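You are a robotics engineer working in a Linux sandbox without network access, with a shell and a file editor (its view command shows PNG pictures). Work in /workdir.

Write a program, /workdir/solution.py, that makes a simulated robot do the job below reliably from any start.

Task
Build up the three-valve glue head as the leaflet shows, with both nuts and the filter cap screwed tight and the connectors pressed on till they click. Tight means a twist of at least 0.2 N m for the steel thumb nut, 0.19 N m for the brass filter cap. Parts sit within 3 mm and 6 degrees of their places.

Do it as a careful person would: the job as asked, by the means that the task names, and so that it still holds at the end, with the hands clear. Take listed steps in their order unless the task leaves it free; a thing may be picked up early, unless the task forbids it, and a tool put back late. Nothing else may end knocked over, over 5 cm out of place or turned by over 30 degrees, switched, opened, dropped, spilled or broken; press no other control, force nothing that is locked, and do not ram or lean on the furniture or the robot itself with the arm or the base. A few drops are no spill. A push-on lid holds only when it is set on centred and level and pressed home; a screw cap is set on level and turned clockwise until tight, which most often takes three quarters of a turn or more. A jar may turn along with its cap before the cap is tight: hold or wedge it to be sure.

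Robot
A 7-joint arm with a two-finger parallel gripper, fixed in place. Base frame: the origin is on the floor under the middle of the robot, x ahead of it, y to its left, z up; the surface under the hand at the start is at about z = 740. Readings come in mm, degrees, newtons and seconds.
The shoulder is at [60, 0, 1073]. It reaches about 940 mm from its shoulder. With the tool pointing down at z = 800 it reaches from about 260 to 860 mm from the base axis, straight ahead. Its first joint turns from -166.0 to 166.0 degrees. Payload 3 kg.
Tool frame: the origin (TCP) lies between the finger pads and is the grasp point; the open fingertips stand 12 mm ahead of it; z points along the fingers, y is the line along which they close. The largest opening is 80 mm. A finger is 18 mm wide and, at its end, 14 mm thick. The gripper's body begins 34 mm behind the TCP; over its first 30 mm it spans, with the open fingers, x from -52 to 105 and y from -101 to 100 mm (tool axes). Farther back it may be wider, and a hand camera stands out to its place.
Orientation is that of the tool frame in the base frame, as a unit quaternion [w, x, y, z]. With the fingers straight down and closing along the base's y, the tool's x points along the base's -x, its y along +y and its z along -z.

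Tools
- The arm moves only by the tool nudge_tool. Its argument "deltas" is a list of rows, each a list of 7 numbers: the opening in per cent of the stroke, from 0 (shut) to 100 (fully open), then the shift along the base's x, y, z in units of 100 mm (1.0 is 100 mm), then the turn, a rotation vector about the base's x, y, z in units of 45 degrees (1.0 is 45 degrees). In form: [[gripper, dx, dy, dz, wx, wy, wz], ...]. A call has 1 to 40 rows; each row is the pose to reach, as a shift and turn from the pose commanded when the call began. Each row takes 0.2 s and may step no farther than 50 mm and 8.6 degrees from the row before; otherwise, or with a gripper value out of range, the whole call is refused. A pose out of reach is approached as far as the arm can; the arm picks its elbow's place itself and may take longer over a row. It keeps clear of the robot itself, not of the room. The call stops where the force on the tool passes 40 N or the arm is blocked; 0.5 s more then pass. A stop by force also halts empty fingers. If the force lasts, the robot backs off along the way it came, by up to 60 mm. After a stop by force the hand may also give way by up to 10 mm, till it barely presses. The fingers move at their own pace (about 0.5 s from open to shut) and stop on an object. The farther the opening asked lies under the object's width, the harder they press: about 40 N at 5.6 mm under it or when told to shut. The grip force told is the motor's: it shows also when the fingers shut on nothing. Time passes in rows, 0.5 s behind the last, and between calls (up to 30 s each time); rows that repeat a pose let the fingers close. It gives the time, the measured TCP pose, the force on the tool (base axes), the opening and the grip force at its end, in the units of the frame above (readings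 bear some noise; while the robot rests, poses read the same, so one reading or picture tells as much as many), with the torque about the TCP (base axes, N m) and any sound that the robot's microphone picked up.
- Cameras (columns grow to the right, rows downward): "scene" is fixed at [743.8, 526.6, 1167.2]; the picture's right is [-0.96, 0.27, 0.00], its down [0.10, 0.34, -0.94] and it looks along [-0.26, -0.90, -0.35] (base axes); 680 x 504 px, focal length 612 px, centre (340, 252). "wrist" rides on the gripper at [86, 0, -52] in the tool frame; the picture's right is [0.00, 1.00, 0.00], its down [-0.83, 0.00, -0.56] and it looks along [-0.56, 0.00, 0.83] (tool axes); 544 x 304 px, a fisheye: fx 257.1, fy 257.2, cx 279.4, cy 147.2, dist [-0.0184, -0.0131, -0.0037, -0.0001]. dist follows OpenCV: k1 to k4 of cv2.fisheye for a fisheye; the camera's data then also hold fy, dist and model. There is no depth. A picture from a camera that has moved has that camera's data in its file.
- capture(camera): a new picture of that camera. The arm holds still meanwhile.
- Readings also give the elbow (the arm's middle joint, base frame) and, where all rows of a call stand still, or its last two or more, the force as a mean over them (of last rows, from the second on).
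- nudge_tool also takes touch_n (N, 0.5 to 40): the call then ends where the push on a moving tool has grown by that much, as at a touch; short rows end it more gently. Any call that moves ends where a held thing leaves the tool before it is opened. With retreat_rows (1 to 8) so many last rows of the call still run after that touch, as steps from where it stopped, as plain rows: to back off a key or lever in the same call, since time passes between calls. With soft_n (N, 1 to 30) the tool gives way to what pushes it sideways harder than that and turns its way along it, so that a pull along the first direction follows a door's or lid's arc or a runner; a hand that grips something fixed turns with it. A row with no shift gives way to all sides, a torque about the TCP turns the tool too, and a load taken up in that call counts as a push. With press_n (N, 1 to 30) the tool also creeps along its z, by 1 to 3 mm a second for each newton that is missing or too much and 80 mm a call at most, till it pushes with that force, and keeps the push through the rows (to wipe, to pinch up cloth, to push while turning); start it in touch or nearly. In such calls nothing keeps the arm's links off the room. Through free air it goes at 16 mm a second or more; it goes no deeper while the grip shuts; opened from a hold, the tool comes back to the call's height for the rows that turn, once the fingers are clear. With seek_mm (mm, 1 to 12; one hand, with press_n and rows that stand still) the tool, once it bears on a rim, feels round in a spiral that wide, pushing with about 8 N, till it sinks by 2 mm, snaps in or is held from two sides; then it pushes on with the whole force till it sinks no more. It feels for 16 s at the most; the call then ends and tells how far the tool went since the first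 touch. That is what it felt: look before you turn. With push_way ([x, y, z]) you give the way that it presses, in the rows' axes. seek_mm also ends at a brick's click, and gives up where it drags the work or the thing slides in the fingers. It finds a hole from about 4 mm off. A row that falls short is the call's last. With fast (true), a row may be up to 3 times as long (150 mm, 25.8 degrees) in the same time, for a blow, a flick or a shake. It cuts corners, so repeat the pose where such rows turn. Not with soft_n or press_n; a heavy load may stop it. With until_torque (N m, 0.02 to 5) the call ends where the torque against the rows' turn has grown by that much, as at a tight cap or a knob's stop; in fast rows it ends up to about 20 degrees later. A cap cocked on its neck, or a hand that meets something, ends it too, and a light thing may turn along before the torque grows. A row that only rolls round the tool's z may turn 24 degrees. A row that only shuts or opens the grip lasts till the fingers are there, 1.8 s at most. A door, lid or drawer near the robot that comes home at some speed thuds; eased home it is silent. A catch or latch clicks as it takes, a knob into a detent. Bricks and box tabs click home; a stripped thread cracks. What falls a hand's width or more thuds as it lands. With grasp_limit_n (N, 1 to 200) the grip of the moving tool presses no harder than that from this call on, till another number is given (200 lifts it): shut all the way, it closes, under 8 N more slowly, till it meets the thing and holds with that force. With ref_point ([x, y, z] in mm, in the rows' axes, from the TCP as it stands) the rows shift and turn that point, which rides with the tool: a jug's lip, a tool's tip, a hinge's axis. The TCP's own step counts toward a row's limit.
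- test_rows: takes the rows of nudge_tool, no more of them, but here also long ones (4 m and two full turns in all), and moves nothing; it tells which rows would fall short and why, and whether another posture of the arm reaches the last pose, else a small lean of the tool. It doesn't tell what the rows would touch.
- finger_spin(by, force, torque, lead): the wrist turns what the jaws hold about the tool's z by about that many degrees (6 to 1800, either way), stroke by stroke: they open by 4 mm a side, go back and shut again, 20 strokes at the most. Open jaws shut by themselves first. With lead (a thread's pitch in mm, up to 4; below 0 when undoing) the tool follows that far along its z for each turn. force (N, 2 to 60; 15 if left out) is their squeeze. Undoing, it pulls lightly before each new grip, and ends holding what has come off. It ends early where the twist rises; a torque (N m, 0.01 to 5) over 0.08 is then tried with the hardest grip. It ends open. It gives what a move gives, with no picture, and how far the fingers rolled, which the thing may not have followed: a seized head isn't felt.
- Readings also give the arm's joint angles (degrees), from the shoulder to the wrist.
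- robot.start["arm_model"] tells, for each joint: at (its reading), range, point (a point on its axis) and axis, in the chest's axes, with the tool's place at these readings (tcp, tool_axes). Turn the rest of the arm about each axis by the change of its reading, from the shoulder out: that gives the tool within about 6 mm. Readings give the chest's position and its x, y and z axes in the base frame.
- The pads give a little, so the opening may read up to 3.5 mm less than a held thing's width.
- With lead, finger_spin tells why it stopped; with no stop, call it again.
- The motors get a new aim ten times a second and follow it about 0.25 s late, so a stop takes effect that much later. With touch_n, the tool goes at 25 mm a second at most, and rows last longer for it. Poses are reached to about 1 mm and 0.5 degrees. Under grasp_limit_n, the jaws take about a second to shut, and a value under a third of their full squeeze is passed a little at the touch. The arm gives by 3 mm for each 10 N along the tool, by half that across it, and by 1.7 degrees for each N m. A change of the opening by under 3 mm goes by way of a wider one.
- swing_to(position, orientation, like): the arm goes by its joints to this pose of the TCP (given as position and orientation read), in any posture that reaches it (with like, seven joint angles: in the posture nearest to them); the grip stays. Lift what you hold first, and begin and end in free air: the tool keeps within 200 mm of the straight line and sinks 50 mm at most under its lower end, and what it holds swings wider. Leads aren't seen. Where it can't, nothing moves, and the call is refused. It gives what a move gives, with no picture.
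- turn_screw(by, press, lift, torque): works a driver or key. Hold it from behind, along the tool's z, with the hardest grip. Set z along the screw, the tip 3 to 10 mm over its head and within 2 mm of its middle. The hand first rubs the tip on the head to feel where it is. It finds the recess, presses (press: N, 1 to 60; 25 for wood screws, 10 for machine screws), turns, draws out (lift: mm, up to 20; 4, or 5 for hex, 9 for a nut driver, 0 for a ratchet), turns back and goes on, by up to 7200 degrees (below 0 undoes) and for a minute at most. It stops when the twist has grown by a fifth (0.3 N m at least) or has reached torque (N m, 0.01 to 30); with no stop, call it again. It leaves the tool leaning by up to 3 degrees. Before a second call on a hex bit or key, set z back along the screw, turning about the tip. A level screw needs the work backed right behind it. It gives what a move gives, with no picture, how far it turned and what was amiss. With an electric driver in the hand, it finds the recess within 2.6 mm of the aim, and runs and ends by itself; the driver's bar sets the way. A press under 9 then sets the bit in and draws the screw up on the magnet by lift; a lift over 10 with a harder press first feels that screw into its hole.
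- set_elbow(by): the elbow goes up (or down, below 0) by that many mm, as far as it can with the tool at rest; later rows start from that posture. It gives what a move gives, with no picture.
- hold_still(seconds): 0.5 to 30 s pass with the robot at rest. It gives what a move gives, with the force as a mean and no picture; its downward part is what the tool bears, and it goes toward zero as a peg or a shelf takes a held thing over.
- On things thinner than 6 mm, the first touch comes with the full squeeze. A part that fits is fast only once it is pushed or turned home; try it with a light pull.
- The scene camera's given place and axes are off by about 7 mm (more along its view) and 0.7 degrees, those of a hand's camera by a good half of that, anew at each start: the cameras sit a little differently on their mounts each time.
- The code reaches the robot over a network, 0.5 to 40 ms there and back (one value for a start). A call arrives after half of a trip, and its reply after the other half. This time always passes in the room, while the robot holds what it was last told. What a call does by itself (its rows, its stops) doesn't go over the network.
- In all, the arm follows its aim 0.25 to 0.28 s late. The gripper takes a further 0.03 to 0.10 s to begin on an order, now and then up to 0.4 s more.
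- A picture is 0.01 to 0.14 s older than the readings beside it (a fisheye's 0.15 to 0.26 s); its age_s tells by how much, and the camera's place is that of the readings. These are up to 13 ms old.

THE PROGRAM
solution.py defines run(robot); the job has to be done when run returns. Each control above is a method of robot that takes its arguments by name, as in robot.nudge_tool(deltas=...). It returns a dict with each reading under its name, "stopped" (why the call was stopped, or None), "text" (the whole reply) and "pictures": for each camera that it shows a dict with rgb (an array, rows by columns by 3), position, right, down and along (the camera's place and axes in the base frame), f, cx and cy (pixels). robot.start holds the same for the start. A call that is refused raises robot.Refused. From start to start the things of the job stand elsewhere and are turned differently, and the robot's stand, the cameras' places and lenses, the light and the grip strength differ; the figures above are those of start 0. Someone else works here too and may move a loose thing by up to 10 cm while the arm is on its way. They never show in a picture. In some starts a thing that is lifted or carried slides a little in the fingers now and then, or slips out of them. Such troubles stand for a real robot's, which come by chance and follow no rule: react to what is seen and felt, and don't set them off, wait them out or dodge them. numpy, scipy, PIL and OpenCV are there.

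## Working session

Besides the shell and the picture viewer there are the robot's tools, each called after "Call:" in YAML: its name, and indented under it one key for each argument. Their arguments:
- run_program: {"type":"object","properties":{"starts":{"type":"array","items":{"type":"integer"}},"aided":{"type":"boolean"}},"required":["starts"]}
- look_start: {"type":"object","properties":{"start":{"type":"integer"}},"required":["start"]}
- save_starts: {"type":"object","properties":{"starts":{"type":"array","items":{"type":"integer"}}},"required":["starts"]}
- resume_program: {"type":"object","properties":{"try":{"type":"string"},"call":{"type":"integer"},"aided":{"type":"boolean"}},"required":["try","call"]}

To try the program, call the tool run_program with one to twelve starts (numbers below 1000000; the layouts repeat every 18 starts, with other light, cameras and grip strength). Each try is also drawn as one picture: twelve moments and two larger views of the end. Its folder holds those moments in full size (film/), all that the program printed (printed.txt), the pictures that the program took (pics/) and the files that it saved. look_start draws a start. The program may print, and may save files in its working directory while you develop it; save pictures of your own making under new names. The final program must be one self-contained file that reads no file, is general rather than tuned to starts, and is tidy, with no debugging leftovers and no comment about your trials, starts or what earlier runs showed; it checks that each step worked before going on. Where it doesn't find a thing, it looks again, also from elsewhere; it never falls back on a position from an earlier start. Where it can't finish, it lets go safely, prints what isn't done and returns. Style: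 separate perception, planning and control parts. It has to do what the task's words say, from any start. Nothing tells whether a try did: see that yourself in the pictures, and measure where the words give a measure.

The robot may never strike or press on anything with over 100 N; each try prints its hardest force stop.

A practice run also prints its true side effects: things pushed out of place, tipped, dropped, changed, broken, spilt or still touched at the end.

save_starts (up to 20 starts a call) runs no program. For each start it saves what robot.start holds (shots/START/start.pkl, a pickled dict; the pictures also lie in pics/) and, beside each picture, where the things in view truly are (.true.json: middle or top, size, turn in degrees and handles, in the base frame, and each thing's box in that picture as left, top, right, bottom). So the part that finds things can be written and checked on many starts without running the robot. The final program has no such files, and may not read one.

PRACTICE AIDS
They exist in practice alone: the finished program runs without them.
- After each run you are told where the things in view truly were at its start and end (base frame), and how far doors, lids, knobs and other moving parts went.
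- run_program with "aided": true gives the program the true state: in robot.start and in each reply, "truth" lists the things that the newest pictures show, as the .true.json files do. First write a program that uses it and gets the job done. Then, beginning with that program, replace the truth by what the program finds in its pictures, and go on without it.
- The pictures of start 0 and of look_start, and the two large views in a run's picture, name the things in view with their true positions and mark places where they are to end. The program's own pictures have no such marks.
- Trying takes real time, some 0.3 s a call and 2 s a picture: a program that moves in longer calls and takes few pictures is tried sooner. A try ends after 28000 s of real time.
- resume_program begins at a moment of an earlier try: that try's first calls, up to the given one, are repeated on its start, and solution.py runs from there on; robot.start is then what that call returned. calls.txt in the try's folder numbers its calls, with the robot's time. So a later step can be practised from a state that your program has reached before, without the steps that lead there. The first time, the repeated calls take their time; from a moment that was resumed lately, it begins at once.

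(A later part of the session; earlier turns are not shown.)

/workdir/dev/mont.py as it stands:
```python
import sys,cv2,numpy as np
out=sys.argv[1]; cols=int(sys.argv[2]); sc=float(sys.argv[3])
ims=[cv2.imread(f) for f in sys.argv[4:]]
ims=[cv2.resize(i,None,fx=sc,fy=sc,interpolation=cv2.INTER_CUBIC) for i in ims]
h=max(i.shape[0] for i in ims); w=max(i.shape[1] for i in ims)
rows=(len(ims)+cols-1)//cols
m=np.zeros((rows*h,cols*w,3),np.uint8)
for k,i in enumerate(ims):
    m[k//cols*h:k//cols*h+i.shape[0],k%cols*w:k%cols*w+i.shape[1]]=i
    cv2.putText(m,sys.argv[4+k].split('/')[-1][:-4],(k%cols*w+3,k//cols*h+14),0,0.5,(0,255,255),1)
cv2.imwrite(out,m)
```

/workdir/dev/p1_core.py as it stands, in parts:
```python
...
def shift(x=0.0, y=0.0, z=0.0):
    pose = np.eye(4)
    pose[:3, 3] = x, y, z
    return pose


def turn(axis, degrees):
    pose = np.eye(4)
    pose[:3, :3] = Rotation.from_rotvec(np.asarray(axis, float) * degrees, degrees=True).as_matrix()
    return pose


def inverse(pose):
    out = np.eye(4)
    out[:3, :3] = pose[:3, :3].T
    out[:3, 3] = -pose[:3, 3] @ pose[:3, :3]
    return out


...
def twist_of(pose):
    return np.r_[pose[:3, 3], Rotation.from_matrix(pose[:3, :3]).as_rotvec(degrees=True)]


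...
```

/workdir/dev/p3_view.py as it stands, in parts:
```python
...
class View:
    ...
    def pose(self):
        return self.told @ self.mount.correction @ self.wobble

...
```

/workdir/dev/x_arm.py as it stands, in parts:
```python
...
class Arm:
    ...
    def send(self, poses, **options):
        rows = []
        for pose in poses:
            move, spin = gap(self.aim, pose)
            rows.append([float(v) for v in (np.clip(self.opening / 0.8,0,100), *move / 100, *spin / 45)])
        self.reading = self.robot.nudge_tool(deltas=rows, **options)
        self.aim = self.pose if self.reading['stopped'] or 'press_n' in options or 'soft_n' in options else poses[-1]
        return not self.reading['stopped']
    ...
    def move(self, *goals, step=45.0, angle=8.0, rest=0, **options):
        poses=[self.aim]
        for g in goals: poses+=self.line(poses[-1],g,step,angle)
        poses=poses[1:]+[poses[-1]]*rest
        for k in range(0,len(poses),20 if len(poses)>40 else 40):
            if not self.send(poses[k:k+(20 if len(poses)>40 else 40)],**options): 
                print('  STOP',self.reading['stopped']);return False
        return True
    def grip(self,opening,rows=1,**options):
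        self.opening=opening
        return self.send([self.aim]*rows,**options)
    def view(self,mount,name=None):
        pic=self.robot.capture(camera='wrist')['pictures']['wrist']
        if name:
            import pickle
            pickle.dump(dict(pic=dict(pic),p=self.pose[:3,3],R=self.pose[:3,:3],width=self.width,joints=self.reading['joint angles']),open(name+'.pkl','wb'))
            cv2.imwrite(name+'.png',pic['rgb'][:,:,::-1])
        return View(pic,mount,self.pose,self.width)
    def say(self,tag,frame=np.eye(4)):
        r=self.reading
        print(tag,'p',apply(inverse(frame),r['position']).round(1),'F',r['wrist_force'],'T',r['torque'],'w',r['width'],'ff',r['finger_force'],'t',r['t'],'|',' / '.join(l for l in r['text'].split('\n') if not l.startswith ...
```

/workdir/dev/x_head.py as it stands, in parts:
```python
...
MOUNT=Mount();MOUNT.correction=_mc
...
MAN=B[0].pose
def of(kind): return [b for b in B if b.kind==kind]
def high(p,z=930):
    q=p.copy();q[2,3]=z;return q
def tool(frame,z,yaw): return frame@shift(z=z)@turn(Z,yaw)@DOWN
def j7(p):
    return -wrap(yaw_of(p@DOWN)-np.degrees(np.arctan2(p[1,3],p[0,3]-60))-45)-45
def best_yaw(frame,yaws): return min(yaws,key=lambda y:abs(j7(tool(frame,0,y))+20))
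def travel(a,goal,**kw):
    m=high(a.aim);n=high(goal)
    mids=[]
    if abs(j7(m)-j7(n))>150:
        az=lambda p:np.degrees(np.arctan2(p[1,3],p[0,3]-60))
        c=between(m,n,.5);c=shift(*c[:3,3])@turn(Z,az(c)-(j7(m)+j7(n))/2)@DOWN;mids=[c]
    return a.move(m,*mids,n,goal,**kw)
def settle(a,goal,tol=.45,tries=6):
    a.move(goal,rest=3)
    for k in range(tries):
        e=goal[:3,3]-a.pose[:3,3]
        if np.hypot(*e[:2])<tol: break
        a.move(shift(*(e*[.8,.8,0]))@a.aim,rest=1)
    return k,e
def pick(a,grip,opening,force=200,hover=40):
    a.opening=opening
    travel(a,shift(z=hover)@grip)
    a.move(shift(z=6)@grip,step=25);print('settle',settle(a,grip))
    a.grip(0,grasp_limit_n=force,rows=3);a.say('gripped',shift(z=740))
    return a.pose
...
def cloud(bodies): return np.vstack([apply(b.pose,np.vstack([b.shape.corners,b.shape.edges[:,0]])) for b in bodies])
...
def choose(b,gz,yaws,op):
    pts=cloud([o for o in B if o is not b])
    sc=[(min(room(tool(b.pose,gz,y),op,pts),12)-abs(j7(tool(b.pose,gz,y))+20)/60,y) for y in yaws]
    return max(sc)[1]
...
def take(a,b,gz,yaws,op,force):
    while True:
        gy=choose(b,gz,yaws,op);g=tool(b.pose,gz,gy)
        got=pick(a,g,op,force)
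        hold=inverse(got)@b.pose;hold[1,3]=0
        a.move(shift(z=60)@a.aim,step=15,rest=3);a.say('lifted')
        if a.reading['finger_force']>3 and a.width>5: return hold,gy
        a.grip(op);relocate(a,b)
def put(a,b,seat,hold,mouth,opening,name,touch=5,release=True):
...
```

```bash
cd /workdir; cat >> dev/x_head.py <<'E'
import time
def screw(a,axis,z0,lead,w,light,turns,half=120):
    done=0;t0=time.time()
    az=np.degrees(np.arctan2(axis[1,3],axis[0,3]-60))
    def at(j,z): return shift(axis[0,3],axis[1,3],z)@turn(Z,az-j)@DOWN
    j=j7(a.aim);z=a.pose[2,3]
    def roll(j0,j1,z0,z1,step,**kw):
        n=int(np.ceil(abs(j1-j0)/step));base=a.aim
        for lo in range(0,n,int(170/step)):
            poses=[shift(z=(z1-z0)*k/n)@base@turn(Z,(j1-j0)*k/n) for k in range(lo+1,min(n,lo+int(170/step))+1)]
            if not a.send(poses,**kw): return False
        return True
    while done<turns*360:
        hi=-45+half
        if hi-j>30:
            a.grip(0,grasp_limit_n=light)
            y0=a.reading['joint angles'][6]
            ok=roll(j,hi,0,-lead*(hi-j)/360,20,until_torque=0.12);a.say('  turn',MAN)
            done+=a.reading['joint angles'][6]-y0;z-=lead*(a.reading['joint angles'][6]-y0)/360
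            j=j7(a.aim)
            if not ok: break
        a.grip(w+9)
        roll(j,-45-half,0,0,23);j=-45-half
        a.aim=a.pose;settle(a,at(j,z),tol=.7,tries=2)
    print('run down',done,round(time.time()-t0,1),'s')
    a.grip(w+9);a.aim=a.pose;roll(j,-45-half,0,0,23);a.aim=a.pose;settle(a,at(-45-half,z),tol=.7,tries=2)
    a.grip(0,grasp_limit_n=200,rows=2)
    for n in range(12):
        a.send([a.aim@turn(Z,k) for k in (2,4,6,8,8,8)],until_torque=.4);a.say('  tighten',MAN);print(a.reading['joint angles'][6])
        if a.reading['torque'][2]>.45: break
    a.grip(w+9,rows=2);a.aim=a.pose
E
cat > solution.py <<'E'
exec(open('/workdir/dev/x_head.py').read())
def run(robot):
    a=Arm(robot)
    for kind,z in (('seal',56),('plunger',46),('tube',64),('coil',70)):
        for b,x in zip(of(kind),VALVES): b.pose=MAN@shift(x,0,z)
    of('bar')[0].pose=MAN@shift(0,0,104)
    for k,(b,x) in enumerate(zip(of('nut'),STUDS)):
        print('== nut',k)
        hold,gy=take(a,b,17.5,range(0,360,15),42,200)
        py=best_yaw(MAN,[0,180])
        put(a,b,MAN@shift(x,0,114+7.3)@turn(Z,py-gy),hold,6,34,f'nut{k}',touch=12,release=False)
        screw(a,MAN@shift(x,0,0),0,1.5,26,15,8)
        a.move(shift(z=45)@a.aim,step=20,rest=2)
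        a.view(MOUNT,f'nut{k}_after')
    a.move(high(a.aim));o=robot.capture(camera='scene');print([t for t in o['truth'] if 'nut' in t['name']])
E
```

```text
(no output)
```

Call:
resume_program:
  try: "011_start0"
  call: 238
  aided: true

```text
start 0: the program ran to its end; ended at 649 s after 218 calls; force stops 0; side effects: none; picture: runs/014_start0/film.png
truly, at the start (base frame, mm): small blue seal middle [692.0, -70.0, 744.0], turned 132.0 degrees; plunger needle middle [780.0, -203.0, 769.0], turned -127.0 degrees; core tube middle [529.0, -101.0, 766.0], turned 118.0 degrees; black valve coil middle [258.0, -564.0, 757.0], turned 138.0 degrees; small blue seal middle [612.0, -310.0, 744.0], turned -180.0 degrees; plunger needle middle [752.0, -239.0, 769.0], turned -127.0 degrees; core tube middle [684.0, -208.0, 766.0], turned 31.0 degrees; black valve coil middle [283.0, -696.0, 757.0], turned 52.0 degrees; small blue seal middle [742.0, -37.0, 744.0], turned 156.0 degrees; plunger needle middle [725.0, -274.0, 769.0], turned -127.0 degrees; core tube middle [422.0, -202.0, 766.0], turned -174.0 degrees; black valve coil middle [100.0, -513.0, 757.0], turned 112.0 degrees; red clamp bar middle [615.0, -411.0, 745.0], turned -141.0 degrees; short filter screen middle [409.0, -290.0, 763.0], turned -26.0 degrees; grey connector middle [443.0, -589.0, 752.0], turned 120.0 degrees; grey connector middle [207.0, -543.0, 752.0], turned -24.0 degrees
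truly, at the end (base frame, mm): small blue seal middle [542.0, -293.0, 800.0], turned 135.0 degrees; core tube middle [542.0, -292.0, 829.0], turned 109.0 degrees; black valve coil middle [533.0, -283.0, 827.0], turned -135.0 degrees; core tube middle [497.0, -338.0, 829.0], turned 36.0 degrees; black valve coil middle [488.0, -329.0, 827.0], turned -136.0 degrees; core tube middle [450.0, -385.0, 829.0], turned -165.0 degrees; black valve coil middle [441.0, -376.0, 827.0], turned -139.0 degrees; red clamp bar middle [496.0, -338.0, 849.0], turned -135.0 degrees; short filter screen middle [409.0, -290.0, 763.0], turned -26.0 degrees; grey connector middle [443.0, -589.0, 752.0], turned 120.0 degrees; grey connector middle [207.0, -543.0, 752.0], turned -24.0 degrees; grey connector middle [601.0, -502.0, 752.0], turned -14.0 degrees; steel thumb nut middle [473.0, -361.0, 861.0], turned 33.0 degrees; steel thumb nut middle [519.0, -315.0, 861.0], turned 35.0 degrees; brass filter cap middle [283.0, -315.0, 761.0], turned 110.0 degrees; leaflet middle [671.0, -631.0, 873.0], turned -136.0 degrees
rew by the amount asked; the commanded pose is now the measured one
run down 2068.8 64.6 s
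  tighten p [ 32.9  -0.  129.9] F [-3.6, -0.9, 2.1] T [0.05, 0.11, 0.24] w 25.6 ff 40.0 t 629.6 | mean force: [-5.05, 0.04, 2.86]
-154.0
  tighten p [ 33.    0.2 129.7] F [-1.9, 1.0, 2.2] T [-0.05, -0.03, 0.22] w 25.6 ff 40.1 t 632.5 | mean force: [-1.34, -0.16, 2.79]
-146.6
  tighten p [ 33.6   0.7 129.7] F [-3.1, -0.1, 2.6] T [0.02, 0.16, 0.18] w 26.1 ff 40.5 t 634.7 | mean force: [-3.28, -0.16, 3.14]
-139.3
  tighten p [ 33.2   0.1 129.7] F [-4.0, -2.3, 1.0] T [0.01, -0.19, 0.14] w 26.1 ff 40.8 t 636.4 | mean force: [-3.44, -2.07, 1.27]
-131.3
  tighten p [ 33.3   0.  129.8] F [-2.9, -1.0, 0.9] T [0.02, -0.07, -0.03] w 25.5 ff 40.6 t 638.1 | mean force: [-3.73, -1.61, 0.95]
-123.5
  tighten p [ 33.2  -0.1 129.7] F [-1.8, 0.3, 0.3] T [-0.09, -0.22, 0.03] w 25.6 ff 39.7 t 639.8 | stopped in row 4: the torque grew by the amount asked; the commanded pose is now the measured one
-117.8
  tighten p [ 33.1  -0.2 129.7] F [-2.3, 0.2, 1.2] T [-0.07, -0.09, -0.07] w 25.6 ff 39.5 t 640.8 | stopped in row 3: the torque grew by the amount asked; the commanded pose is now the measured one
-117.2
  tighten p [ 33.2  -0.1 129.7] F [0.7, -0.4, -0.3] T [0.01, 0.06, 0.01] w 25.5 ff 39.8 t 641.7 | stopped in row 3: the torque grew by the amount asked; the commanded pose is now the measured one
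-116.6
  tighten p [ 33.2  -0.1 129.7] F [0.3, -0.8, -0.4] T [-0.13, -0.2, 0.12] w 25.5 ff 40.0 t 642.7 | stopped in row 3: the torque grew by the amount asked; the commanded pose is now the measured one
-116.1
  tighten p [ 33.2  -0.2 129.7] F [-1.3, 0.3, 1.6] T [0.07, 0.1, -0.01] w 25.5 ff 40.0 t 643.6 | stopped in row 2: the torque grew by the amount asked; the commanded pose is now the measured one
-116.0
  tighten p [ 33.3  -0.1 129.7] F [1.7, -1.2, 0.1] T [0.06, 0.08, -0.02] w 25.5 ff 39.8 t 644.5 | stopped in row 3: the torque grew by the amount asked; the commanded pose is now the measured one
-115.3
  tighten p [ 33.3  -0.1 129.6] F [-0.7, 0.1, 0.1] T [-0.05, -0.06, 0.01] w 25.5 ff 40.4 t 645.5 | stopped in row 3: the torque grew by the amount asked; the commanded pose is now the measured one
-114.7
[{'name': 'steel thumb nut', 'centre': [473.0, -361.0, 861.0], 'size': [27.0, 27.0, 15.0], 'yaw': 33.0, 'tilt': 0, 'foot_top_z': [854.0, 869.0]}, {'name': 'steel thumb nut', 'centre': [519.0, -315.0, 861.0], 'size': [27.0, 27.0, 15.0], 'yaw': 35.0, 'tilt': 0, 'foot_top_z': [854.0, 869.0]}]
```

```bash
cd /workdir; grep -v "STOP stopped in row .*changed" runs/014_start0/printed.txt | cut -c1-330
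```

```text
== nut 0
settle (5, array([ 0.13,  0.  , -1.6 ]))
gripped p [ 298.8 -468.7   19. ] F [-0.2, 0.7, -0.2] T [0.0, 0.01, 0.01] w 25.9 ff 40.2 t 336.2 | mean force: [-0.11, 0.03, 0.07]
lifted p [ 298.6 -469.3  818.2] F [-0.3, 0.2, -0.6] T [-0.01, -0.04, -0.03] w 25.9 ff 40.1 t 338.1 | mean force: [-0.12, -0.11, -0.33]
settle (1, array([-0.05,  0.18,  0.2 ]))
down p [-31.6   0.7 144.4] F [-0.5, 3.0, 2.7] T [0.06, 0.01, -0.01] w 25.9 ff 40.1 t 344.9 | stopped in row 3: the force on the tool changed by as much as was asked; the commanded pose now lies on the row's line, as far along as the tool got
   part at [-0.81 -0.6   4.1  -0.04 -0.28 -0.01]
  turn p [-30.2   1.4 144.2] F [-0.6, -0.6, -0.2] T [0.02, 0.04, 0.02] w 26.2 ff 17.2 t 347.7 | 
  turn p [-31.3   0.2 143.9] F [-5.1, -0.7, -1.1] T [-0.04, 0.07, 0.04] w 25.7 ff 12.1 t 360.7 | 
  turn p [-32.1  -0.3 142. ] F [0.1, -0.3, 0.4] T [-0.02, 0.02, 0.01] w 26.0 ff 11.9 t 372.3 | 
  turn p [-32.6  -0.5 141.3] F [-0.1, 2.0, 0.0] T [0.0, -0.01, 0.0] w 25.7 ff 11.8 t 382.9 | 
  turn p [-32.8  -0.5 139.9] F [1.7, 2.9, 0.1] T [0.02, 0.03, -0.02] w 25.7 ff 12.1 t 395.4 | 
  turn p [-32.3  -0.7 139.4] F [0.0, 1.1, 0.3] T [0.01, 0.02, -0.05] w 25.7 ff 12.0 t 407.6 | 
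  turn p [-32.5  -0.5 137.9] F [-1.4, 4.9, 1.3] T [0.06, 0.08, -0.04] w 25.9 ff 11.7 t 419.9 | 
  turn p [-32.4  -0.2 137.5] F [-3.5, 0.8, 0.1] T [-0.01, -0.02, -0.05] w 25.8 ff 12.2 t 431.1 | 
  turn p [-31.8  -0.3 136.9] F [-4.7, -3.0, -0.5] T [-0.04, 0.05, 0.01] w 25.8 ff 12.3 t 442.4 | 
  turn p [-32.2  -0.4 135. ] F [-4.0, 1.1, 3.2] T [-0.05, -0.02, -0.01] w 25.7 ff 12.2 t 454.7 | 
  turn p [-31.7   0.1 135.2] F [0.5, 0.1, -0.5] T [-0.01, 0.02, 0.1] w 25.9 ff 11.9 t 464.0 | stopped in row 3: the torque grew by the amount asked; the commanded pose is now the measured one
run down 2204.7000000000003 79.3 s
  tighten p [-31.8   0.4 135.6] F [-1.6, -0.6, 2.9] T [0.01, 0.11, 0.13] w 25.3 ff 39.7 t 470.2 | mean force: [-1.66, -0.79, 2.24]
-152.8
  tighten p [-31.8   0.5 135.5] F [-2.4, -2.0, 1.2] T [-0.01, 0.09, 0.14] w 25.3 ff 40.1 t 472.0 | mean force: [-3.3, -2.04, 0.62]
-145.5
  tighten p [-31.8   0.4 135.5] F [-1.7, 1.4, 6.8] T [0.03, 0.11, 0.16] w 25.3 ff 40.3 t 473.7 | mean force: [-1.37, 0.97, 4.46]
-138.0
  tighten p [-31.7   0.4 135.5] F [-5.0, -1.6, 2.8] T [-0.02, -0.15, 0.13] w 25.3 ff 39.9 t 475.4 | mean force: [-4.81, -1.27, 3.18]
-130.6
  tighten p [-31.5   0.4 135.4] F [-2.8, 0.8, 2.2] T [0.03, 0.18, 0.26] w 25.3 ff 39.9 t 477.2 | mean force: [-4.19, 0.86, 3.19]
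-123.4
  tighten p [-31.6   0.2 135.3] F [-2.8, -0.8, 1.7] T [-0.04, -0.03, 0.33] w 25.4 ff 39.7 t 479.7 | mean force: [-4.29, -0.47, 3.2]
-115.6
  tighten p [-31.5   0.2 135.1] F [-3.3, -2.7, 0.1] T [-0.1, -0.08, 0.26] w 25.7 ff 39.7 t 481.9 | mean force: [-3.94, -1.48, 0.98]
-107.7
  tighten p [-31.8  -0.3 135. ] F [-2.7, -1.4, 0.1] T [0.05, 0.22, 0.06] w 25.7 ff 40.3 t 483.6 | mean force: [-4.11, -0.74, 0.89]
-100.0
  tighten p [-31.6  -0.3 134.9] F [-3.2, 0.5, 0.8] T [0.06, 0.13, 0.14] w 25.2 ff 39.2 t 485.3 | mean force: [-2.97, 1.32, 1.08]
-92.6
  tighten p [-32.3  -0.3 134.8] F [-2.1, -0.2, -0.6] T [0.03, 0.07, 0.22] w 25.4 ff 39.7 t 487.9 | mean force: [-3.92, 0.98, 1.02]
-85.1
  tighten p [-32.9  -0.3 135. ] F [0.7, 2.6, -0.3] T [-0.13, -0.12, 0.26] w 25.7 ff 40.1 t 490.4 | mean force: [-0.75, 2.12, 0.21]
-78.0
  tighten p [-32.2  -0.3 135. ] F [-2.4, -0.9, 1.0] T [-0.09, -0.09, 0.12] w 25.5 ff 40.1 t 492.1 | mean force: [-3.36, 1.19, 2.44]
-69.9
== nut 1
settle (5, array([ 0.43,  0.12, -0.5 ]))
gripped p [ 448.1 -501.8   18. ] F [-0.1, 0.4, -0.5] T [0.02, -0.01, 0.02] w 25.2 ff 39.8 t 506.9 | mean force: [-0.08, -0.01, -0.14]
lifted p [ 447.3 -502.4  816.8] F [0.1, -0.9, -0.8] T [-0.01, -0.02, -0.03] w 25.2 ff 40.3 t 508.9 | mean force: [0.08, 0.21, -0.12]
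settle (2, array([-0.16, -0.36, -0.9 ]))
down p [ 32.9  -0.6 139.2] F [-2.0, -0.8, 6.0] T [0.01, 0.06, -0.02] w 25.3 ff 40.2 t 516.6 | 
   part at [ 0.1   0.42 -0.1  -0.23  0.12  0.09]
  turn p [ 32.9  -0.3 138.4] F [1.4, 0.6, 6.2] T [0.0, -0.01, -0.04] w 26.2 ff 17.9 t 520.2 | 
  turn p [ 32.2  -0.4 137.9] F [-1.8, 2.0, 1.9] T [0.01, 0.05, -0.02] w 25.7 ff 11.8 t 531.6 | 
  turn p [ 33.2  -0.2 136.1] F [-3.7, -1.8, 0.8] T [0.0, -0.08, 0.02] w 25.7 ff 12.3 t 542.9 | 
  turn p [ 32.9  -0.3 136.2] F [-4.2, 1.0, 1.4] T [-0.04, -0.03, 0.03] w 25.7 ff 12.8 t 555.0 | 
  turn p [ 32.7  -0.5 133. ] F [0.9, 2.6, 0.1] T [-0.02, -0.01, 0.01] w 26.0 ff 11.7 t 566.5 | 
  turn p [ 32.8  -0.5 135.2] F [-0.4, -1.9, 3.4] T [-0.03, 0.03, -0.04] w 25.8 ff 11.6 t 577.4 | 
  turn p [ 33.1  -0.3 133.3] F [-3.0, 0.6, 0.7] T [0.03, 0.0, -0.05] w 26.0 ff 11.8 t 588.3 | 
  turn p [ 32.4  -0.5 131.8] F [-3.2, 2.2, 2.3] T [-0.02, 0.01, -0.03] w 26.0 ff 12.3 t 599.1 | 
  turn p [ 32.9  -0.4 131.3] F [3.0, 2.5, -0.1] T [0.02, 0.04, -0.03] w 25.9 ff 11.9 t 610.7 | 
  turn p [ 33.9  -1.1 131.1] F [1.1, -0.9, 0.3] T [0.02, 0.02, -0.02] w 26.0 ff 12.3 t 620.3 | stopped in row 8: the torque grew by the amount asked; the commanded pose is now the measured one
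run down 2068.8 64.6 s
  tighten p [ 32.9  -0.  129.9] F [-3.6, -0.9, 2.1] T [0.05, 0.11, 0.24] w 25.6 ff 40.0 t 629.6 | mean force: [-5.05, 0.04, 2.86]
-154.0
  tighten p [ 33.    0.2 129.7] F [-1.9, 1.0, 2.2] T [-0.05, -0.03, 0.22] w 25.6 ff 40.1 t 632.5 | mean force: [-1.34, -0.16, 2.79]
-146.6
  tighten p [ 33.6   0.7 129.7] F [-3.1, -0.1, 2.6] T [0.02, 0.16, 0.18] w 26.1 ff 40.5 t 634.7 | mean force: [-3.28, -0.16, 3.14]
-139.3
  tighten p [ 33.2   0.1 129.7] F [-4.0, -2.3, 1.0] T [0.01, -0.19, 0.14] w 26.1 ff 40.8 t 636.4 | mean force: [-3.44, -2.07, 1.27]
-131.3
  tighten p [ 33.3   0.  129.8] F [-2.9, -1.0, 0.9] T [0.02, -0.07, -0.03] w 25.5 ff 40.6 t 638.1 | mean force: [-3.73, -1.61, 0.95]
-123.5
  tighten p [ 33.2  -0.1 129.7] F [-1.8, 0.3, 0.3] T [-0.09, -0.22, 0.03] w 25.6 ff 39.7 t 639.8 | stopped in row 4: the torque grew by the amount asked; the commanded pose is now the measured one
-117.8
  tighten p [ 33.1  -0.2 129.7] F [-2.3, 0.2, 1.2] T [-0.07, -0.09, -0.07] w 25.6 ff 39.5 t 640.8 | stopped in row 3: the torque grew by the amount asked; the commanded pose is now the measured one
-117.2
  tighten p [ 33.2  -0.1 129.7] F [0.7, -0.4, -0.3] T [0.01, 0.06, 0.01] w 25.5 ff 39.8 t 641.7 | stopped in row 3: the torque grew by the amount asked; the commanded pose is now the measured one
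-116.6
  tighten p [ 33.2  -0.1 129.7] F [0.3, -0.8, -0.4] T [-0.13, -0.2, 0.12] w 25.5 ff 40.0 t 642.7 | stopped in row 3: the torque grew by the amount asked; the commanded pose is now the measured one
-116.1
  tighten p [ 33.2  -0.2 129.7] F [-1.3, 0.3, 1.6] T [0.07, 0.1, -0.01] w 25.5 ff 40.0 t 643.6 | stopped in row 2: the torque grew by the amount asked; the commanded pose is now the measured one
-116.0
  tighten p [ 33.3  -0.1 129.7] F [1.7, -1.2, 0.1] T [0.06, 0.08, -0.02] w 25.5 ff 39.8 t 644.5 | stopped in row 3: the torque grew by the amount asked; the commanded pose is now the measured one
-115.3
  tighten p [ 33.3  -0.1 129.6] F [-0.7, 0.1, 0.1] T [-0.05, -0.06, 0.01] w 25.5 ff 40.4 t 645.5 | stopped in row 3: the torque grew by the amount asked; the commanded pose is now the measured one
-114.7
[{'name': 'steel thumb nut', 'centre': [473.0, -361.0, 861.0], 'size': [27.0, 27.0, 15.0], 'yaw': 33.0, 'tilt': 0, 'foot_top_z': [854.0, 869.0]}, {'name': 'steel thumb nut', 'centre': [519.0, -315.0, 861.0], 'size': [27.0, 27.0, 15.0], 'yaw': 35.0, 'tilt': 0, 'foot_top_z': [854.0, 869.0]}]
```

```bash
cd /workdir; tail -2 runs/014_start0/calls.txt; cat > solution.py <<'E'
exec(open('/workdir/dev/x_head.py').read())
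def run(robot):
    a=Arm(robot)
    for kind,z in (('seal',56),('plunger',46),('tube',64),('coil',70)):
        for b,x in zip(of(kind),VALVES): b.pose=MAN@shift(x,0,z)
    of('bar')[0].pose=MAN@shift(0,0,104)
    for b,x in zip(of('nut'),STUDS): b.pose=MAN@shift(x,0,114)
    for k,(b,x,cy) in enumerate(zip(of('connector'),VALVES,(0,-1,-4))):
        print('== conn',k)
        hold,gy=take(a,b,20,[90,-90],38,200)
        put(a,b,MAN@shift(x,0,80)@turn(Z,cy)@shift(y=-31),hold,7,34,f'conn{k}',touch=3,release=False)
        at=lambda:twist_of(inverse(b.pose)@a.pose@hold)
        a.view(MOUNT,f'conn{k}_touch')
        for f in ((6,10,14,18,22,26,30) if k!=1 else (30,)):
            a.send([a.aim]*5,press_n=f);a.say(f'  press {f}',MAN);print(at())
            if 'click' in a.reading['text']: break
        a.view(MOUNT,f'conn{k}_down')
        a.move(shift(z=3)@a.aim,step=1,touch_n=5);a.say('  pull',MAN)
        a.grip(30,rows=2);a.aim=a.pose
        a.move(shift(z=45)@a.aim,step=20,rest=2)
        a.view(MOUNT,f'conn{k}_after')
    b=of('filter')[0]
    hold,gy=take(a,b,42,range(0,360,15),36,20)
    py=best_yaw(MAN,[0,180])
    put(a,b,MAN@shift(132,0,40)@turn(Z,py-gy),hold,29,30,'filter',touch=8)
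    o=robot.capture(camera='scene');print([t for t in o['truth'] if 'filter' in t['name'] or 'conn' in t['name']])
    a.move(high(a.aim))
E
```

```text
455 649.1 s nudge_tool
456 649.1 s capture
```

Call:
resume_program:
  try: "014_start0"
  call: 456
  aided: true

```text
start 0: the program crashed; ended at 757 s after 75 calls; force stops 1, the hardest at 40 N; side effects: none; picture: runs/015_start0/film.png
truly, at the start (base frame, mm): small blue seal middle [692.0, -70.0, 744.0], turned 132.0 degrees; plunger needle middle [780.0, -203.0, 769.0], turned -127.0 degrees; core tube middle [529.0, -101.0, 766.0], turned 118.0 degrees; black valve coil middle [258.0, -564.0, 757.0], turned 138.0 degrees; small blue seal middle [612.0, -310.0, 744.0], turned -180.0 degrees; plunger needle middle [752.0, -239.0, 769.0], turned -127.0 degrees; core tube middle [684.0, -208.0, 766.0], turned 31.0 degrees; black valve coil middle [283.0, -696.0, 757.0], turned 52.0 degrees; small blue seal middle [742.0, -37.0, 744.0], turned 156.0 degrees; plunger needle middle [725.0, -274.0, 769.0], turned -127.0 degrees; core tube middle [422.0, -202.0, 766.0], turned -174.0 degrees; black valve coil middle [100.0, -513.0, 757.0], turned 112.0 degrees; red clamp bar middle [615.0, -411.0, 745.0], turned -141.0 degrees; short filter screen middle [409.0, -290.0, 763.0], turned -26.0 degrees; grey connector middle [443.0, -589.0, 752.0], turned 120.0 degrees; grey connector middle [207.0, -543.0, 752.0], turned -24.0 degrees
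truly, at the end (base frame, mm): small blue seal middle [542.0, -293.0, 800.0], turned 135.0 degrees; core tube middle [542.0, -292.0, 829.0], turned 109.0 degrees; black valve coil middle [533.0, -283.0, 827.0], turned -135.0 degrees; core tube middle [497.0, -338.0, 829.0], turned 35.0 degrees; black valve coil middle [489.0, -329.0, 827.0], turned -138.0 degrees; core tube middle [450.0, -385.0, 829.0], turned -165.0 degrees; black valve coil middle [441.0, -375.0, 827.0], turned -139.0 degrees; red clamp bar middle [496.0, -338.0, 849.0], turned -135.0 degrees; short filter screen middle [409.0, -290.0, 763.0], turned -26.0 degrees; grey connector middle [520.0, -268.0, 838.0], turned -135.0 degrees; grey connector middle [473.0, -312.0, 832.0], turned -136.0 degrees; grey connector middle [535.0, -479.0, 751.0], turned 103.0 degrees; steel thumb nut middle [473.0, -361.0, 861.0], turned 34.0 degrees; steel thumb nut middle [519.0, -315.0, 861.0], turned 35.0 degrees; brass filter cap middle [283.0, -315.0, 761.0], turned 110.0 degrees; leaflet middle [678.0, -640.0, 873.0], turned -137.0 degrees
1.3] T [0.08, 0.16, 0.01] w 21.3 ff 40.2 t 698.6 | 
== conn 1
  STOP stopped in row 3: the force on the tool passed its limit at 40 N (the readings are from after the stop); the commanded pose is now the measured one
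settle (1, array([ 0.01, -0.23,  7.6 ]))
gripped p [ 209.6 -537.7   12.4] F [0.4, -0.6, 0.1] T [-0.01, -0.03, 0.0] w 21.4 ff 40.5 t 713.9 | mean force: [-0.08, -0.09, 0.04] / stops so far: 1, the hardest at 40 N
lifted p [ 209.4 -539.6  813.1] F [0.0, -0.4, -0.5] T [0.01, 0.01, -0.03] w 21.4 ff 39.7 t 715.8 | mean force: [0.17, -0.1, -0.24] / stops so far: 1, the hardest at 40 N
settle (1, array([-0.26, -0.28, -0.4 ]))
  STOP stopped in row 3: the force on the tool changed by as much as was asked; the commanded pose now lies on the row's line, as far along as the tool got
down p [ -1.6 -30.5  99.6] F [-0.3, 0.2, -0.8] T [0.0, 0.02, 0.02] w 21.4 ff 40.2 t 727.1 | stops so far: 1, the hardest at 40 N / stopped in row 3: the force on the tool changed by as much as was asked; the commanded pose now lies on the row's line, as far along as the tool got
   part at [-1.04  0.34  7.2   0.06  0.08  0.07]
  press 30 p [ -1.  -29.9  92. ] F [-11.6, 2.5, 27.0] T [0.21, -0.66, 0.06] w 21.4 ff 39.5 t 728.7 | mean force: [-7.9, 0.94, 19.0] / heard: snap / stops so far: 1, the hardest at 40 N
[-0.68  1.12 -0.4   1.04  1.    0.21]
  pull p [ -1.  -29.9  92. ] F [-7.2, 2.3, 20.3] T [0.14, -0.7, 0.09] w 21.4 ff 40.1 t 729.9 | stops so far: 1, the hardest at 40 N
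== conn 2
settle (5, array([0.81, 0.75, 6.8 ]))
gripped p [ 601.5 -498.5   13.1] F [-3.8, 1.7, 6.3] T [0.04, -0.02, 0.05] w 21.5 ff 40.2 t 750.4 | mean force: [-3.47, 2.13, 6.2] / stops so far: 1, the hardest at 40 N
lifted p [ 600.7 -499.2  809.7] F [0.2, 0.2, -0.5] T [0.02, 0.01, 0.01] w 21.5 ff 39.4 t 752.3 | mean force: [0.04, 0.11, -0.06] / stops so far: 1, the hardest at 40 N
  STOP stopped in row 19: the held thing left the tool; the commanded pose is now the measured one
Traceback (most recent call last):
  File "solution.py", line 11, in run
    put(a,b,MAN@shift(x,0,80)@turn(Z,cy)@shift(y=-31),hold,7,34,f'conn{k}',touch=3,release=False)
    ~~~^^^^^^^^^^^^^^^^^^^^^^^^^^^^^^^^^^^^^^^^^^^^^^^^^^^^^^^^^^^^^^^^^^^^^^^^^^^^^^^^^^^^^^^^^^
  File "<string>", line 67, in put
AssertionError
```

```bash
cd /workdir; grep -v "STOP stopped in row .*changed" runs/015_start0/printed.txt | cut -c1-400;  r=runs/015_start0; python dev/mont.py view/m.png 3 1 $r/conn0_touch.png $r/conn0_down.png $r/conn0_after.png $r/conn1_touch.png $r/conn1_down.png $r/conn2_after.png $r/filter_hover.png $r/filter_after.png
```

```text
== conn 0
settle (5, array([ 0.01,  0.69, -0.3 ]))
gripped p [ 438.4 -590.    20.2] F [-0.6, 0.1, -0.1] T [0.0, 0.0, 0.01] w 0.0 ff 31.3 t 660.9 | mean force: [-0.05, -0.01, -0.01]
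lifted p [ 438.7 -590.5  820.7] F [-0.3, 0.1, 0.3] T [-0.04, 0.01, -0.04] w 0.0 ff 30.5 t 662.8 | mean force: [0.03, -0.25, 0.06]
truth {'name': 'grey connector', 'centre': [423.0, -649.0, 752.0], 'size': [22.0, 32.0, 24.0], 'yaw': 122.0, 'tilt': 0, 'foot_top_z': [740.0, 764.0]}
0.5304319893595584 [ 418.97 -651.44  740.  ]
settle (2, array([ 0.07,  0.06, -0.3 ]))
gripped p [ 418.8 -651.5   20.2] F [0.6, 1.0, 0.6] T [0.02, 0.02, 0.0] w 21.3 ff 40.0 t 672.7 | mean force: [-0.08, 0.01, -0.11]
lifted p [ 418.8 -651.7  822. ] F [0.2, 0.9, -0.5] T [-0.01, 0.02, -0.01] w 21.3 ff 39.8 t 674.6 | mean force: [-0.04, 0.04, -0.01]
settle (5, array([ 0.62,  0.43, -0.2 ]))
down p [-65.8 -30.1 108.4] F [-0.2, 0.8, 1.1] T [0.0, 0.04, 0.02] w 21.3 ff 40.0 t 686.7 | stopped in row 3: the force on the tool changed by as much as was asked; the commanded pose now lies on the row's line, as far along as the tool got
   part at [-0.77  0.71  8.2  -0.03 -0.11 -0.31]
  press 6 p [-65.4 -29.5 108.4] F [-0.7, 0.1, 5.1] T [0.02, 0.05, 0.01] w 21.3 ff 40.3 t 688.3 | mean force: [-0.98, 1.19, 4.82]
[-0.35  1.27  8.2  -0.03 -0.11 -0.16]
  press 10 p [-65.3 -29.4 108.3] F [0.2, 1.7, 8.3] T [0.05, 0.03, 0.0] w 21.3 ff 40.0 t 689.8 | mean force: [-0.53, 0.48, 8.71]
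[-0.26  1.44  8.1   0.04  0.04 -0.16]
  press 14 p [-65.3 -29.  108.2] F [-1.3, 1.1, 15.0] T [0.11, 0.12, 0.01] w 21.3 ff 39.9 t 691.4 | mean force: [-1.87, 1.83, 13.47]
[-0.22  1.88  8.    0.08 -0.07 -0.16]
  press 18 p [-65.3 -29.  108. ] F [-3.6, 2.9, 19.7] T [0.09, 0.17, 0.02] w 21.3 ff 40.0 t 692.9 | mean force: [-3.26, 2.52, 17.48]
[-0.22  1.88  7.8   0.08 -0.07 -0.16]
  press 22 p [-65.3 -29.  108. ] F [-4.5, 3.9, 22.3] T [0.16, 0.19, 0.04] w 21.3 ff 40.2 t 694.4 | mean force: [-4.48, 3.6, 21.69]
[-0.22  1.88  7.8   0.08 -0.07 -0.05]
  press 26 p [-65.3 -28.9 108. ] F [-5.1, 3.9, 24.7] T [0.13, 0.23, 0.04] w 21.3 ff 40.0 t 696.0 | mean force: [-5.41, 4.34, 25.3]
[-0.28  1.91  7.8  -0.03 -0.11 -0.05]
  press 30 p [-65.3 -28.6 107.7] F [-6.7, 4.7, 30.2] T [0.16, 0.26, 0.05] w 21.3 ff 39.6 t 697.5 | mean force: [-7.12, 4.72, 29.49]
[-0.26  2.25  7.5   0.12 -0.18 -0.05]
  pull p [-65.4 -28.7 107.7] F [-4.6, 0.8, 21.3] T [0.08, 0.16, 0.01] w 21.3 ff 40.2 t 698.6 | 
== conn 1
  STOP stopped in row 3: the force on the tool passed its limit at 40 N (the readings are from after the stop); the commanded pose is now the measured one
settle (1, array([ 0.01, -0.23,  7.6 ]))
gripped p [ 209.6 -537.7   12.4] F [0.4, -0.6, 0.1] T [-0.01, -0.03, 0.0] w 21.4 ff 40.5 t 713.9 | mean force: [-0.08, -0.09, 0.04] / stops so far: 1, the hardest at 40 N
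lifted p [ 209.4 -539.6  813.1] F [0.0, -0.4, -0.5] T [0.01, 0.01, -0.03] w 21.4 ff 39.7 t 715.8 | mean force: [0.17, -0.1, -0.24] / stops so far: 1, the hardest at 40 N
settle (1, array([-0.26, -0.28, -0.4 ]))
down p [ -1.6 -30.5  99.6] F [-0.3, 0.2, -0.8] T [0.0, 0.02, 0.02] w 21.4 ff 40.2 t 727.1 | stops so far: 1, the hardest at 40 N / stopped in row 3: the force on the tool changed by as much as was asked; the commanded pose now lies on the row's line, as far along as the tool got
   part at [-1.04  0.34  7.2   0.06  0.08  0.07]
  press 30 p [ -1.  -29.9  92. ] F [-11.6, 2.5, 27.0] T [0.21, -0.66, 0.06] w 21.4 ff 39.5 t 728.7 | mean force: [-7.9, 0.94, 19.0] / heard: snap / stops so far: 1, the hardest at 40 N
[-0.68  1.12 -0.4   1.04  1.    0.21]
  pull p [ -1.  -29.9  92. ] F [-7.2, 2.3, 20.3] T [0.14, -0.7, 0.09] w 21.4 ff 40.1 t 729.9 | stops so far: 1, the hardest at 40 N
== conn 2
settle (5, array([0.81, 0.75, 6.8 ]))
gripped p [ 601.5 -498.5   13.1] F [-3.8, 1.7, 6.3] T [0.04, -0.02, 0.05] w 21.5 ff 40.2 t 750.4 | mean force: [-3.47, 2.13, 6.2] / stops so far: 1, the hardest at 40 N
lifted p [ 600.7 -499.2  809.7] F [0.2, 0.2, -0.5] T [0.02, 0.01, 0.01] w 21.5 ff 39.4 t 752.3 | mean force: [0.04, 0.11, -0.06] / stops so far: 1, the hardest at 40 N
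  STOP stopped in row 19: the held thing left the tool; the commanded pose is now the measured one
Traceback (most recent call last):
  File "solution.py", line 11, in run
    put(a,b,MAN@shift(x,0,80)@turn(Z,cy)@shift(y=-31),hold,7,34,f'conn{k}',touch=3,release=False)
    ~~~^^^^^^^^^^^^^^^^^^^^^^^^^^^^^^^^^^^^^^^^^^^^^^^^^^^^^^^^^^^^^^^^^^^^^^^^^^^^^^^^^^^^^^^^^^
  File "<string>", line 67, in put
AssertionError[ WARN:0@0.020] global loadsave.cpp:275 findDecoder imread_('runs/015_start0/conn2_after.png'): can't open/read file: check file path/integrity
[ WARN:0@0.020] global loadsave.cpp:275 findDecoder imread_('runs/015_start0/filter_hover.png'): can't open/read file: check file path/integrity
[ WARN:0@0.020] global loadsave.cpp:275 findDecoder imread_('runs/015_start0/filter_after.png'): can't open/read file: check file path/integrity
Traceback (most recent call last):
  File "/workdir/dev/mont.py", line 4, in <module>
    ims=[cv2.resize(i,None,fx=sc,fy=sc,interpolation=cv2.INTER_CUBIC) for i in ims]
         ~~~~~~~~~~^^^^^^^^^^^^^^^^^^^^^^^^^^^^^^^^^^^^^^^^^^^^^^^^^^
cv2.error: OpenCV(4.12.0) /io/opencv/modules/imgproc/src/resize.cpp:4208: error: (-215:Assertion failed) !ssize.empty() in function 'resize'
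```

View /workdir/view/m.png

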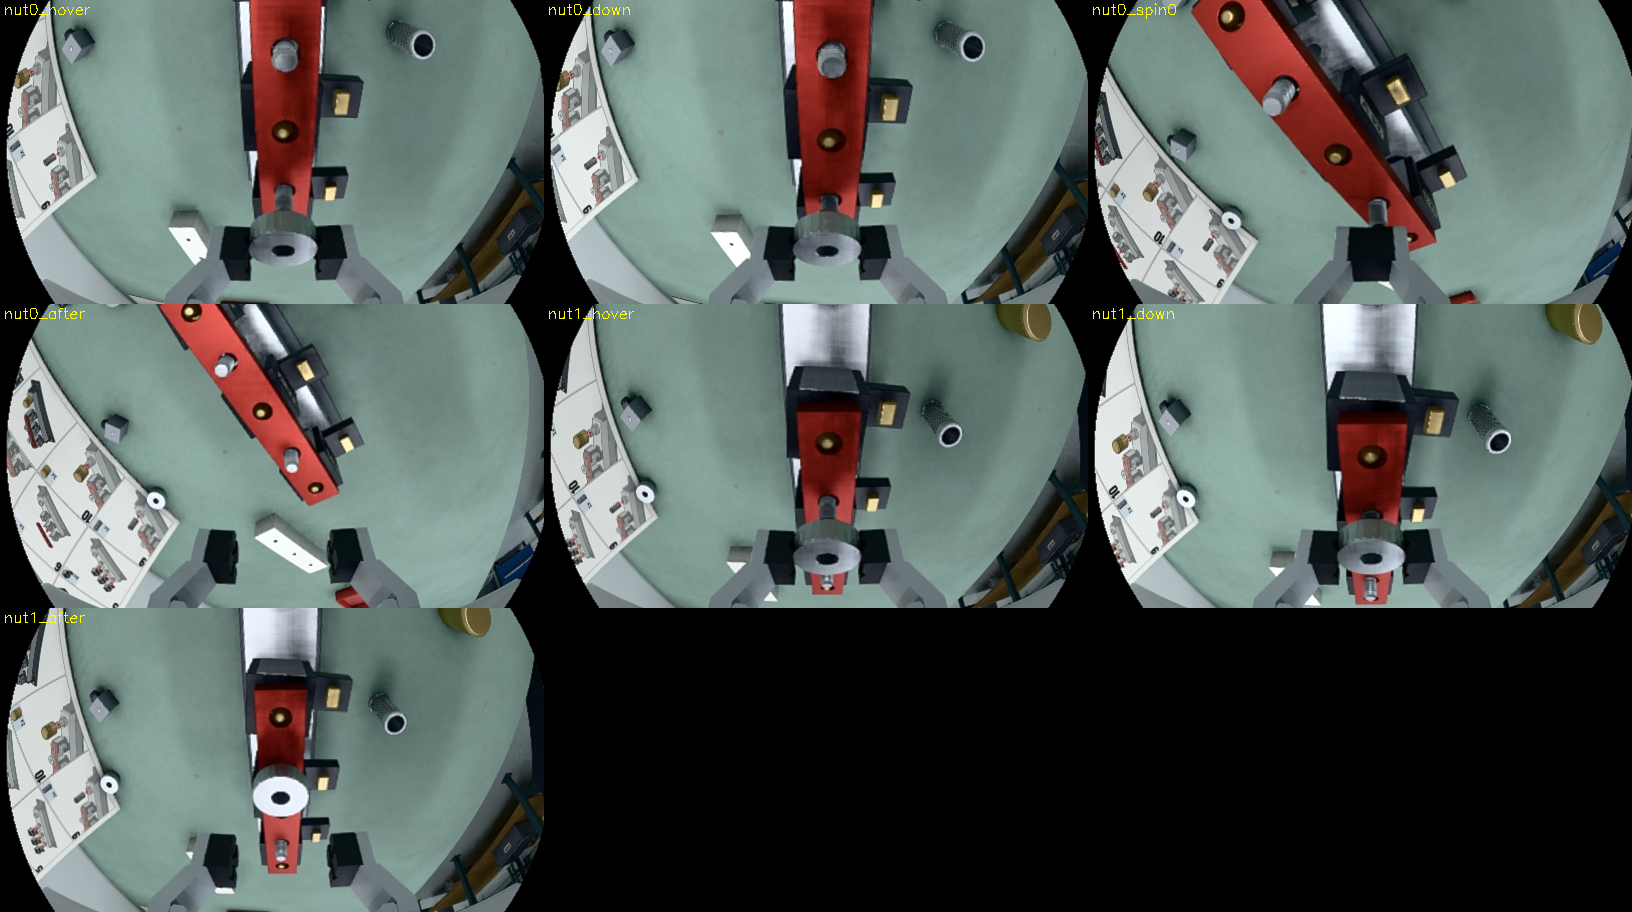

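```bash
cd /workdir; r=runs/015_start0; python dev/mont.py view/m.png 2 1.5 $r/conn0_touch.png $r/conn0_after.png $r/conn1_touch.png $r/conn1_after.png; grep -n "" $r/calls.txt | tail -3
```

```text
529:529 750.4 s nudge_tool
530:530 752.3 s nudge_tool
531:531 756.6 s nudge_tool
```

View /workdir/view/m.png

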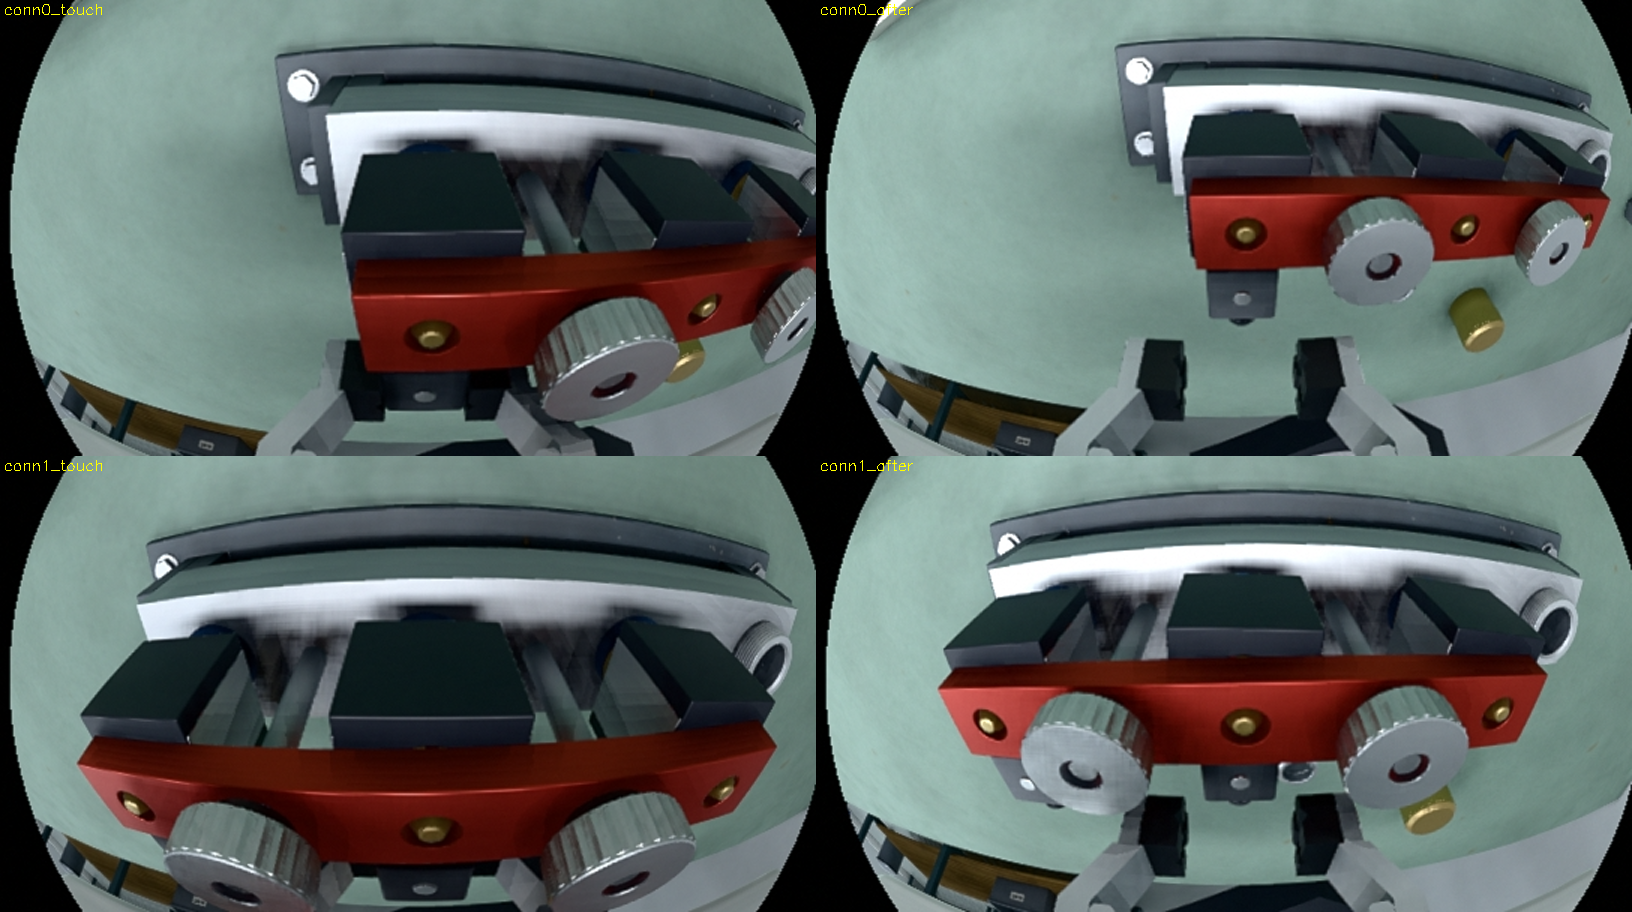

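```bash
cd /workdir; python - <<'E'
s=open('dev/x_arm.py').read()
s=s.replace("""self.aim = self.pose if self.reading['stopped'] or 'press_n' in options or 'soft_n' in options else poses[-1]""",
"""self.aim = self.pose@shift(*-(np.array(self.reading['wrist_force'])@self.pose[:3,:3])*(.15,.15,.3)) if self.reading['stopped'] or 'press_n' in options or 'soft_n' in options else poses[-1]""")
open('dev/x_arm.py','w').write(s)
s=open('dev/x_head.py').read()
s=s.replace("""    travel(a,shift(z=hover)@grip)
""","""    travel(a,shift(z=hover)@grip,rest=3);print('aim error',a.pose[:3,3]-a.aim[:3,3]);a.aim=a.pose
""")
s=s.replace("""    pts=cloud([o for o in B if o is not b])""","""    pts=np.vstack([cloud([o for o in B if o is not b]),[np.array([760,-420,740])*u+np.array([462,-705,740])*(1-u)+np.array([127,-127,260])*v for u in np.linspace(0,1,40) for v in np.linspace(0,1,30)]])""")
open('dev/x_head.py','w').write(s)
E
cat > solution.py <<'E'
exec(open('/workdir/dev/x_head.py').read())
def run(robot):
    a=Arm(robot)
    for kind,z in (('seal',56),('plunger',46),('tube',64),('coil',70)):
        for b,x in zip(of(kind),VALVES): b.pose=MAN@shift(x,0,z)
    of('bar')[0].pose=MAN@shift(0,0,104)
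    for b,x in zip(of('nut'),STUDS): b.pose=MAN@shift(x,0,114)
    b=of('filter')[0]
    hold,gy=take(a,b,42,range(0,360,15),36,20)
    py=best_yaw(MAN,[0,180])
    put(a,b,MAN@shift(132,0,40)@turn(Z,py-gy),hold,29,30,'filter',touch=8)
    o=robot.capture(camera='scene');print([t for t in o['truth'] if 'filter' in t['name']])
    b=of('cap')[0]
    hold,gy=take(a,b,42,range(0,360,15),56,200)
    put(a,b,MAN@shift(132,0,57)@turn(Z,py-gy),hold,30,30,'cap',touch=10,release=False)
    a.view(MOUNT,'cap_down')
    for n in range(14):
        j=j7(a.aim);print('j7',j,a.reading['joint angles'][6])
        a.grip(0,grasp_limit_n=200,rows=2)
        ok=a.move(a.aim@turn(Z,50),angle=8,until_torque=0.35,press_n=4);a.say('turn',MAN)
        if ok: ok=a.move(a.aim@turn(Z,50),angle=8,until_torque=0.35,press_n=4);a.say('turn',MAN)
        print([t for t in robot.capture(camera='scene')['truth'] if 'cap' in t['name']])
        a.grip(50,rows=2);a.aim=a.pose
        if not ok: break
        a.move(tool(MAN@shift(132,0,0),max(99,a.pose[2,3]-740),py+50),angle=8,rest=2)
    a.move(shift(z=45)@a.aim,step=20,rest=2);a.view(MOUNT,'cap_after')
    for k,(b,x,cy) in enumerate(zip(of('connector'),VALVES,(0,-1,-4))):
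        print('== conn',k)
        hold,gy=take(a,b,20,[90],38,200)
        put(a,b,MAN@shift(x,0,80)@turn(Z,cy)@shift(k*1.0,-31+(1.5,-1.5,0)[k]),hold,7,34,f'conn{k}',touch=3,release=False)
        at=lambda:twist_of(inverse(MAN@shift(x,0,80)@turn(Z,cy)@shift(y=-31))@a.pose@hold)
        a.view(MOUNT,f'conn{k}_touch')
        a.send([a.aim]*2,press_n=25,seek_mm=3);a.say(f'  seek',MAN);print(at())
        a.view(MOUNT,f'conn{k}_down')
        a.move(a.pose,rest=2);a.say('  unload',MAN)
        a.move(shift(z=3)@a.aim,step=1,touch_n=5);a.say('  pull',MAN)
        a.grip(30,rows=2);a.aim=a.pose
        a.move(shift(z=45)@a.aim,step=20,rest=2)
        a.view(MOUNT,f'conn{k}_after')
    a.move(high(a.aim));robot.capture(camera='scene')
E
```

```text
(no output)
```

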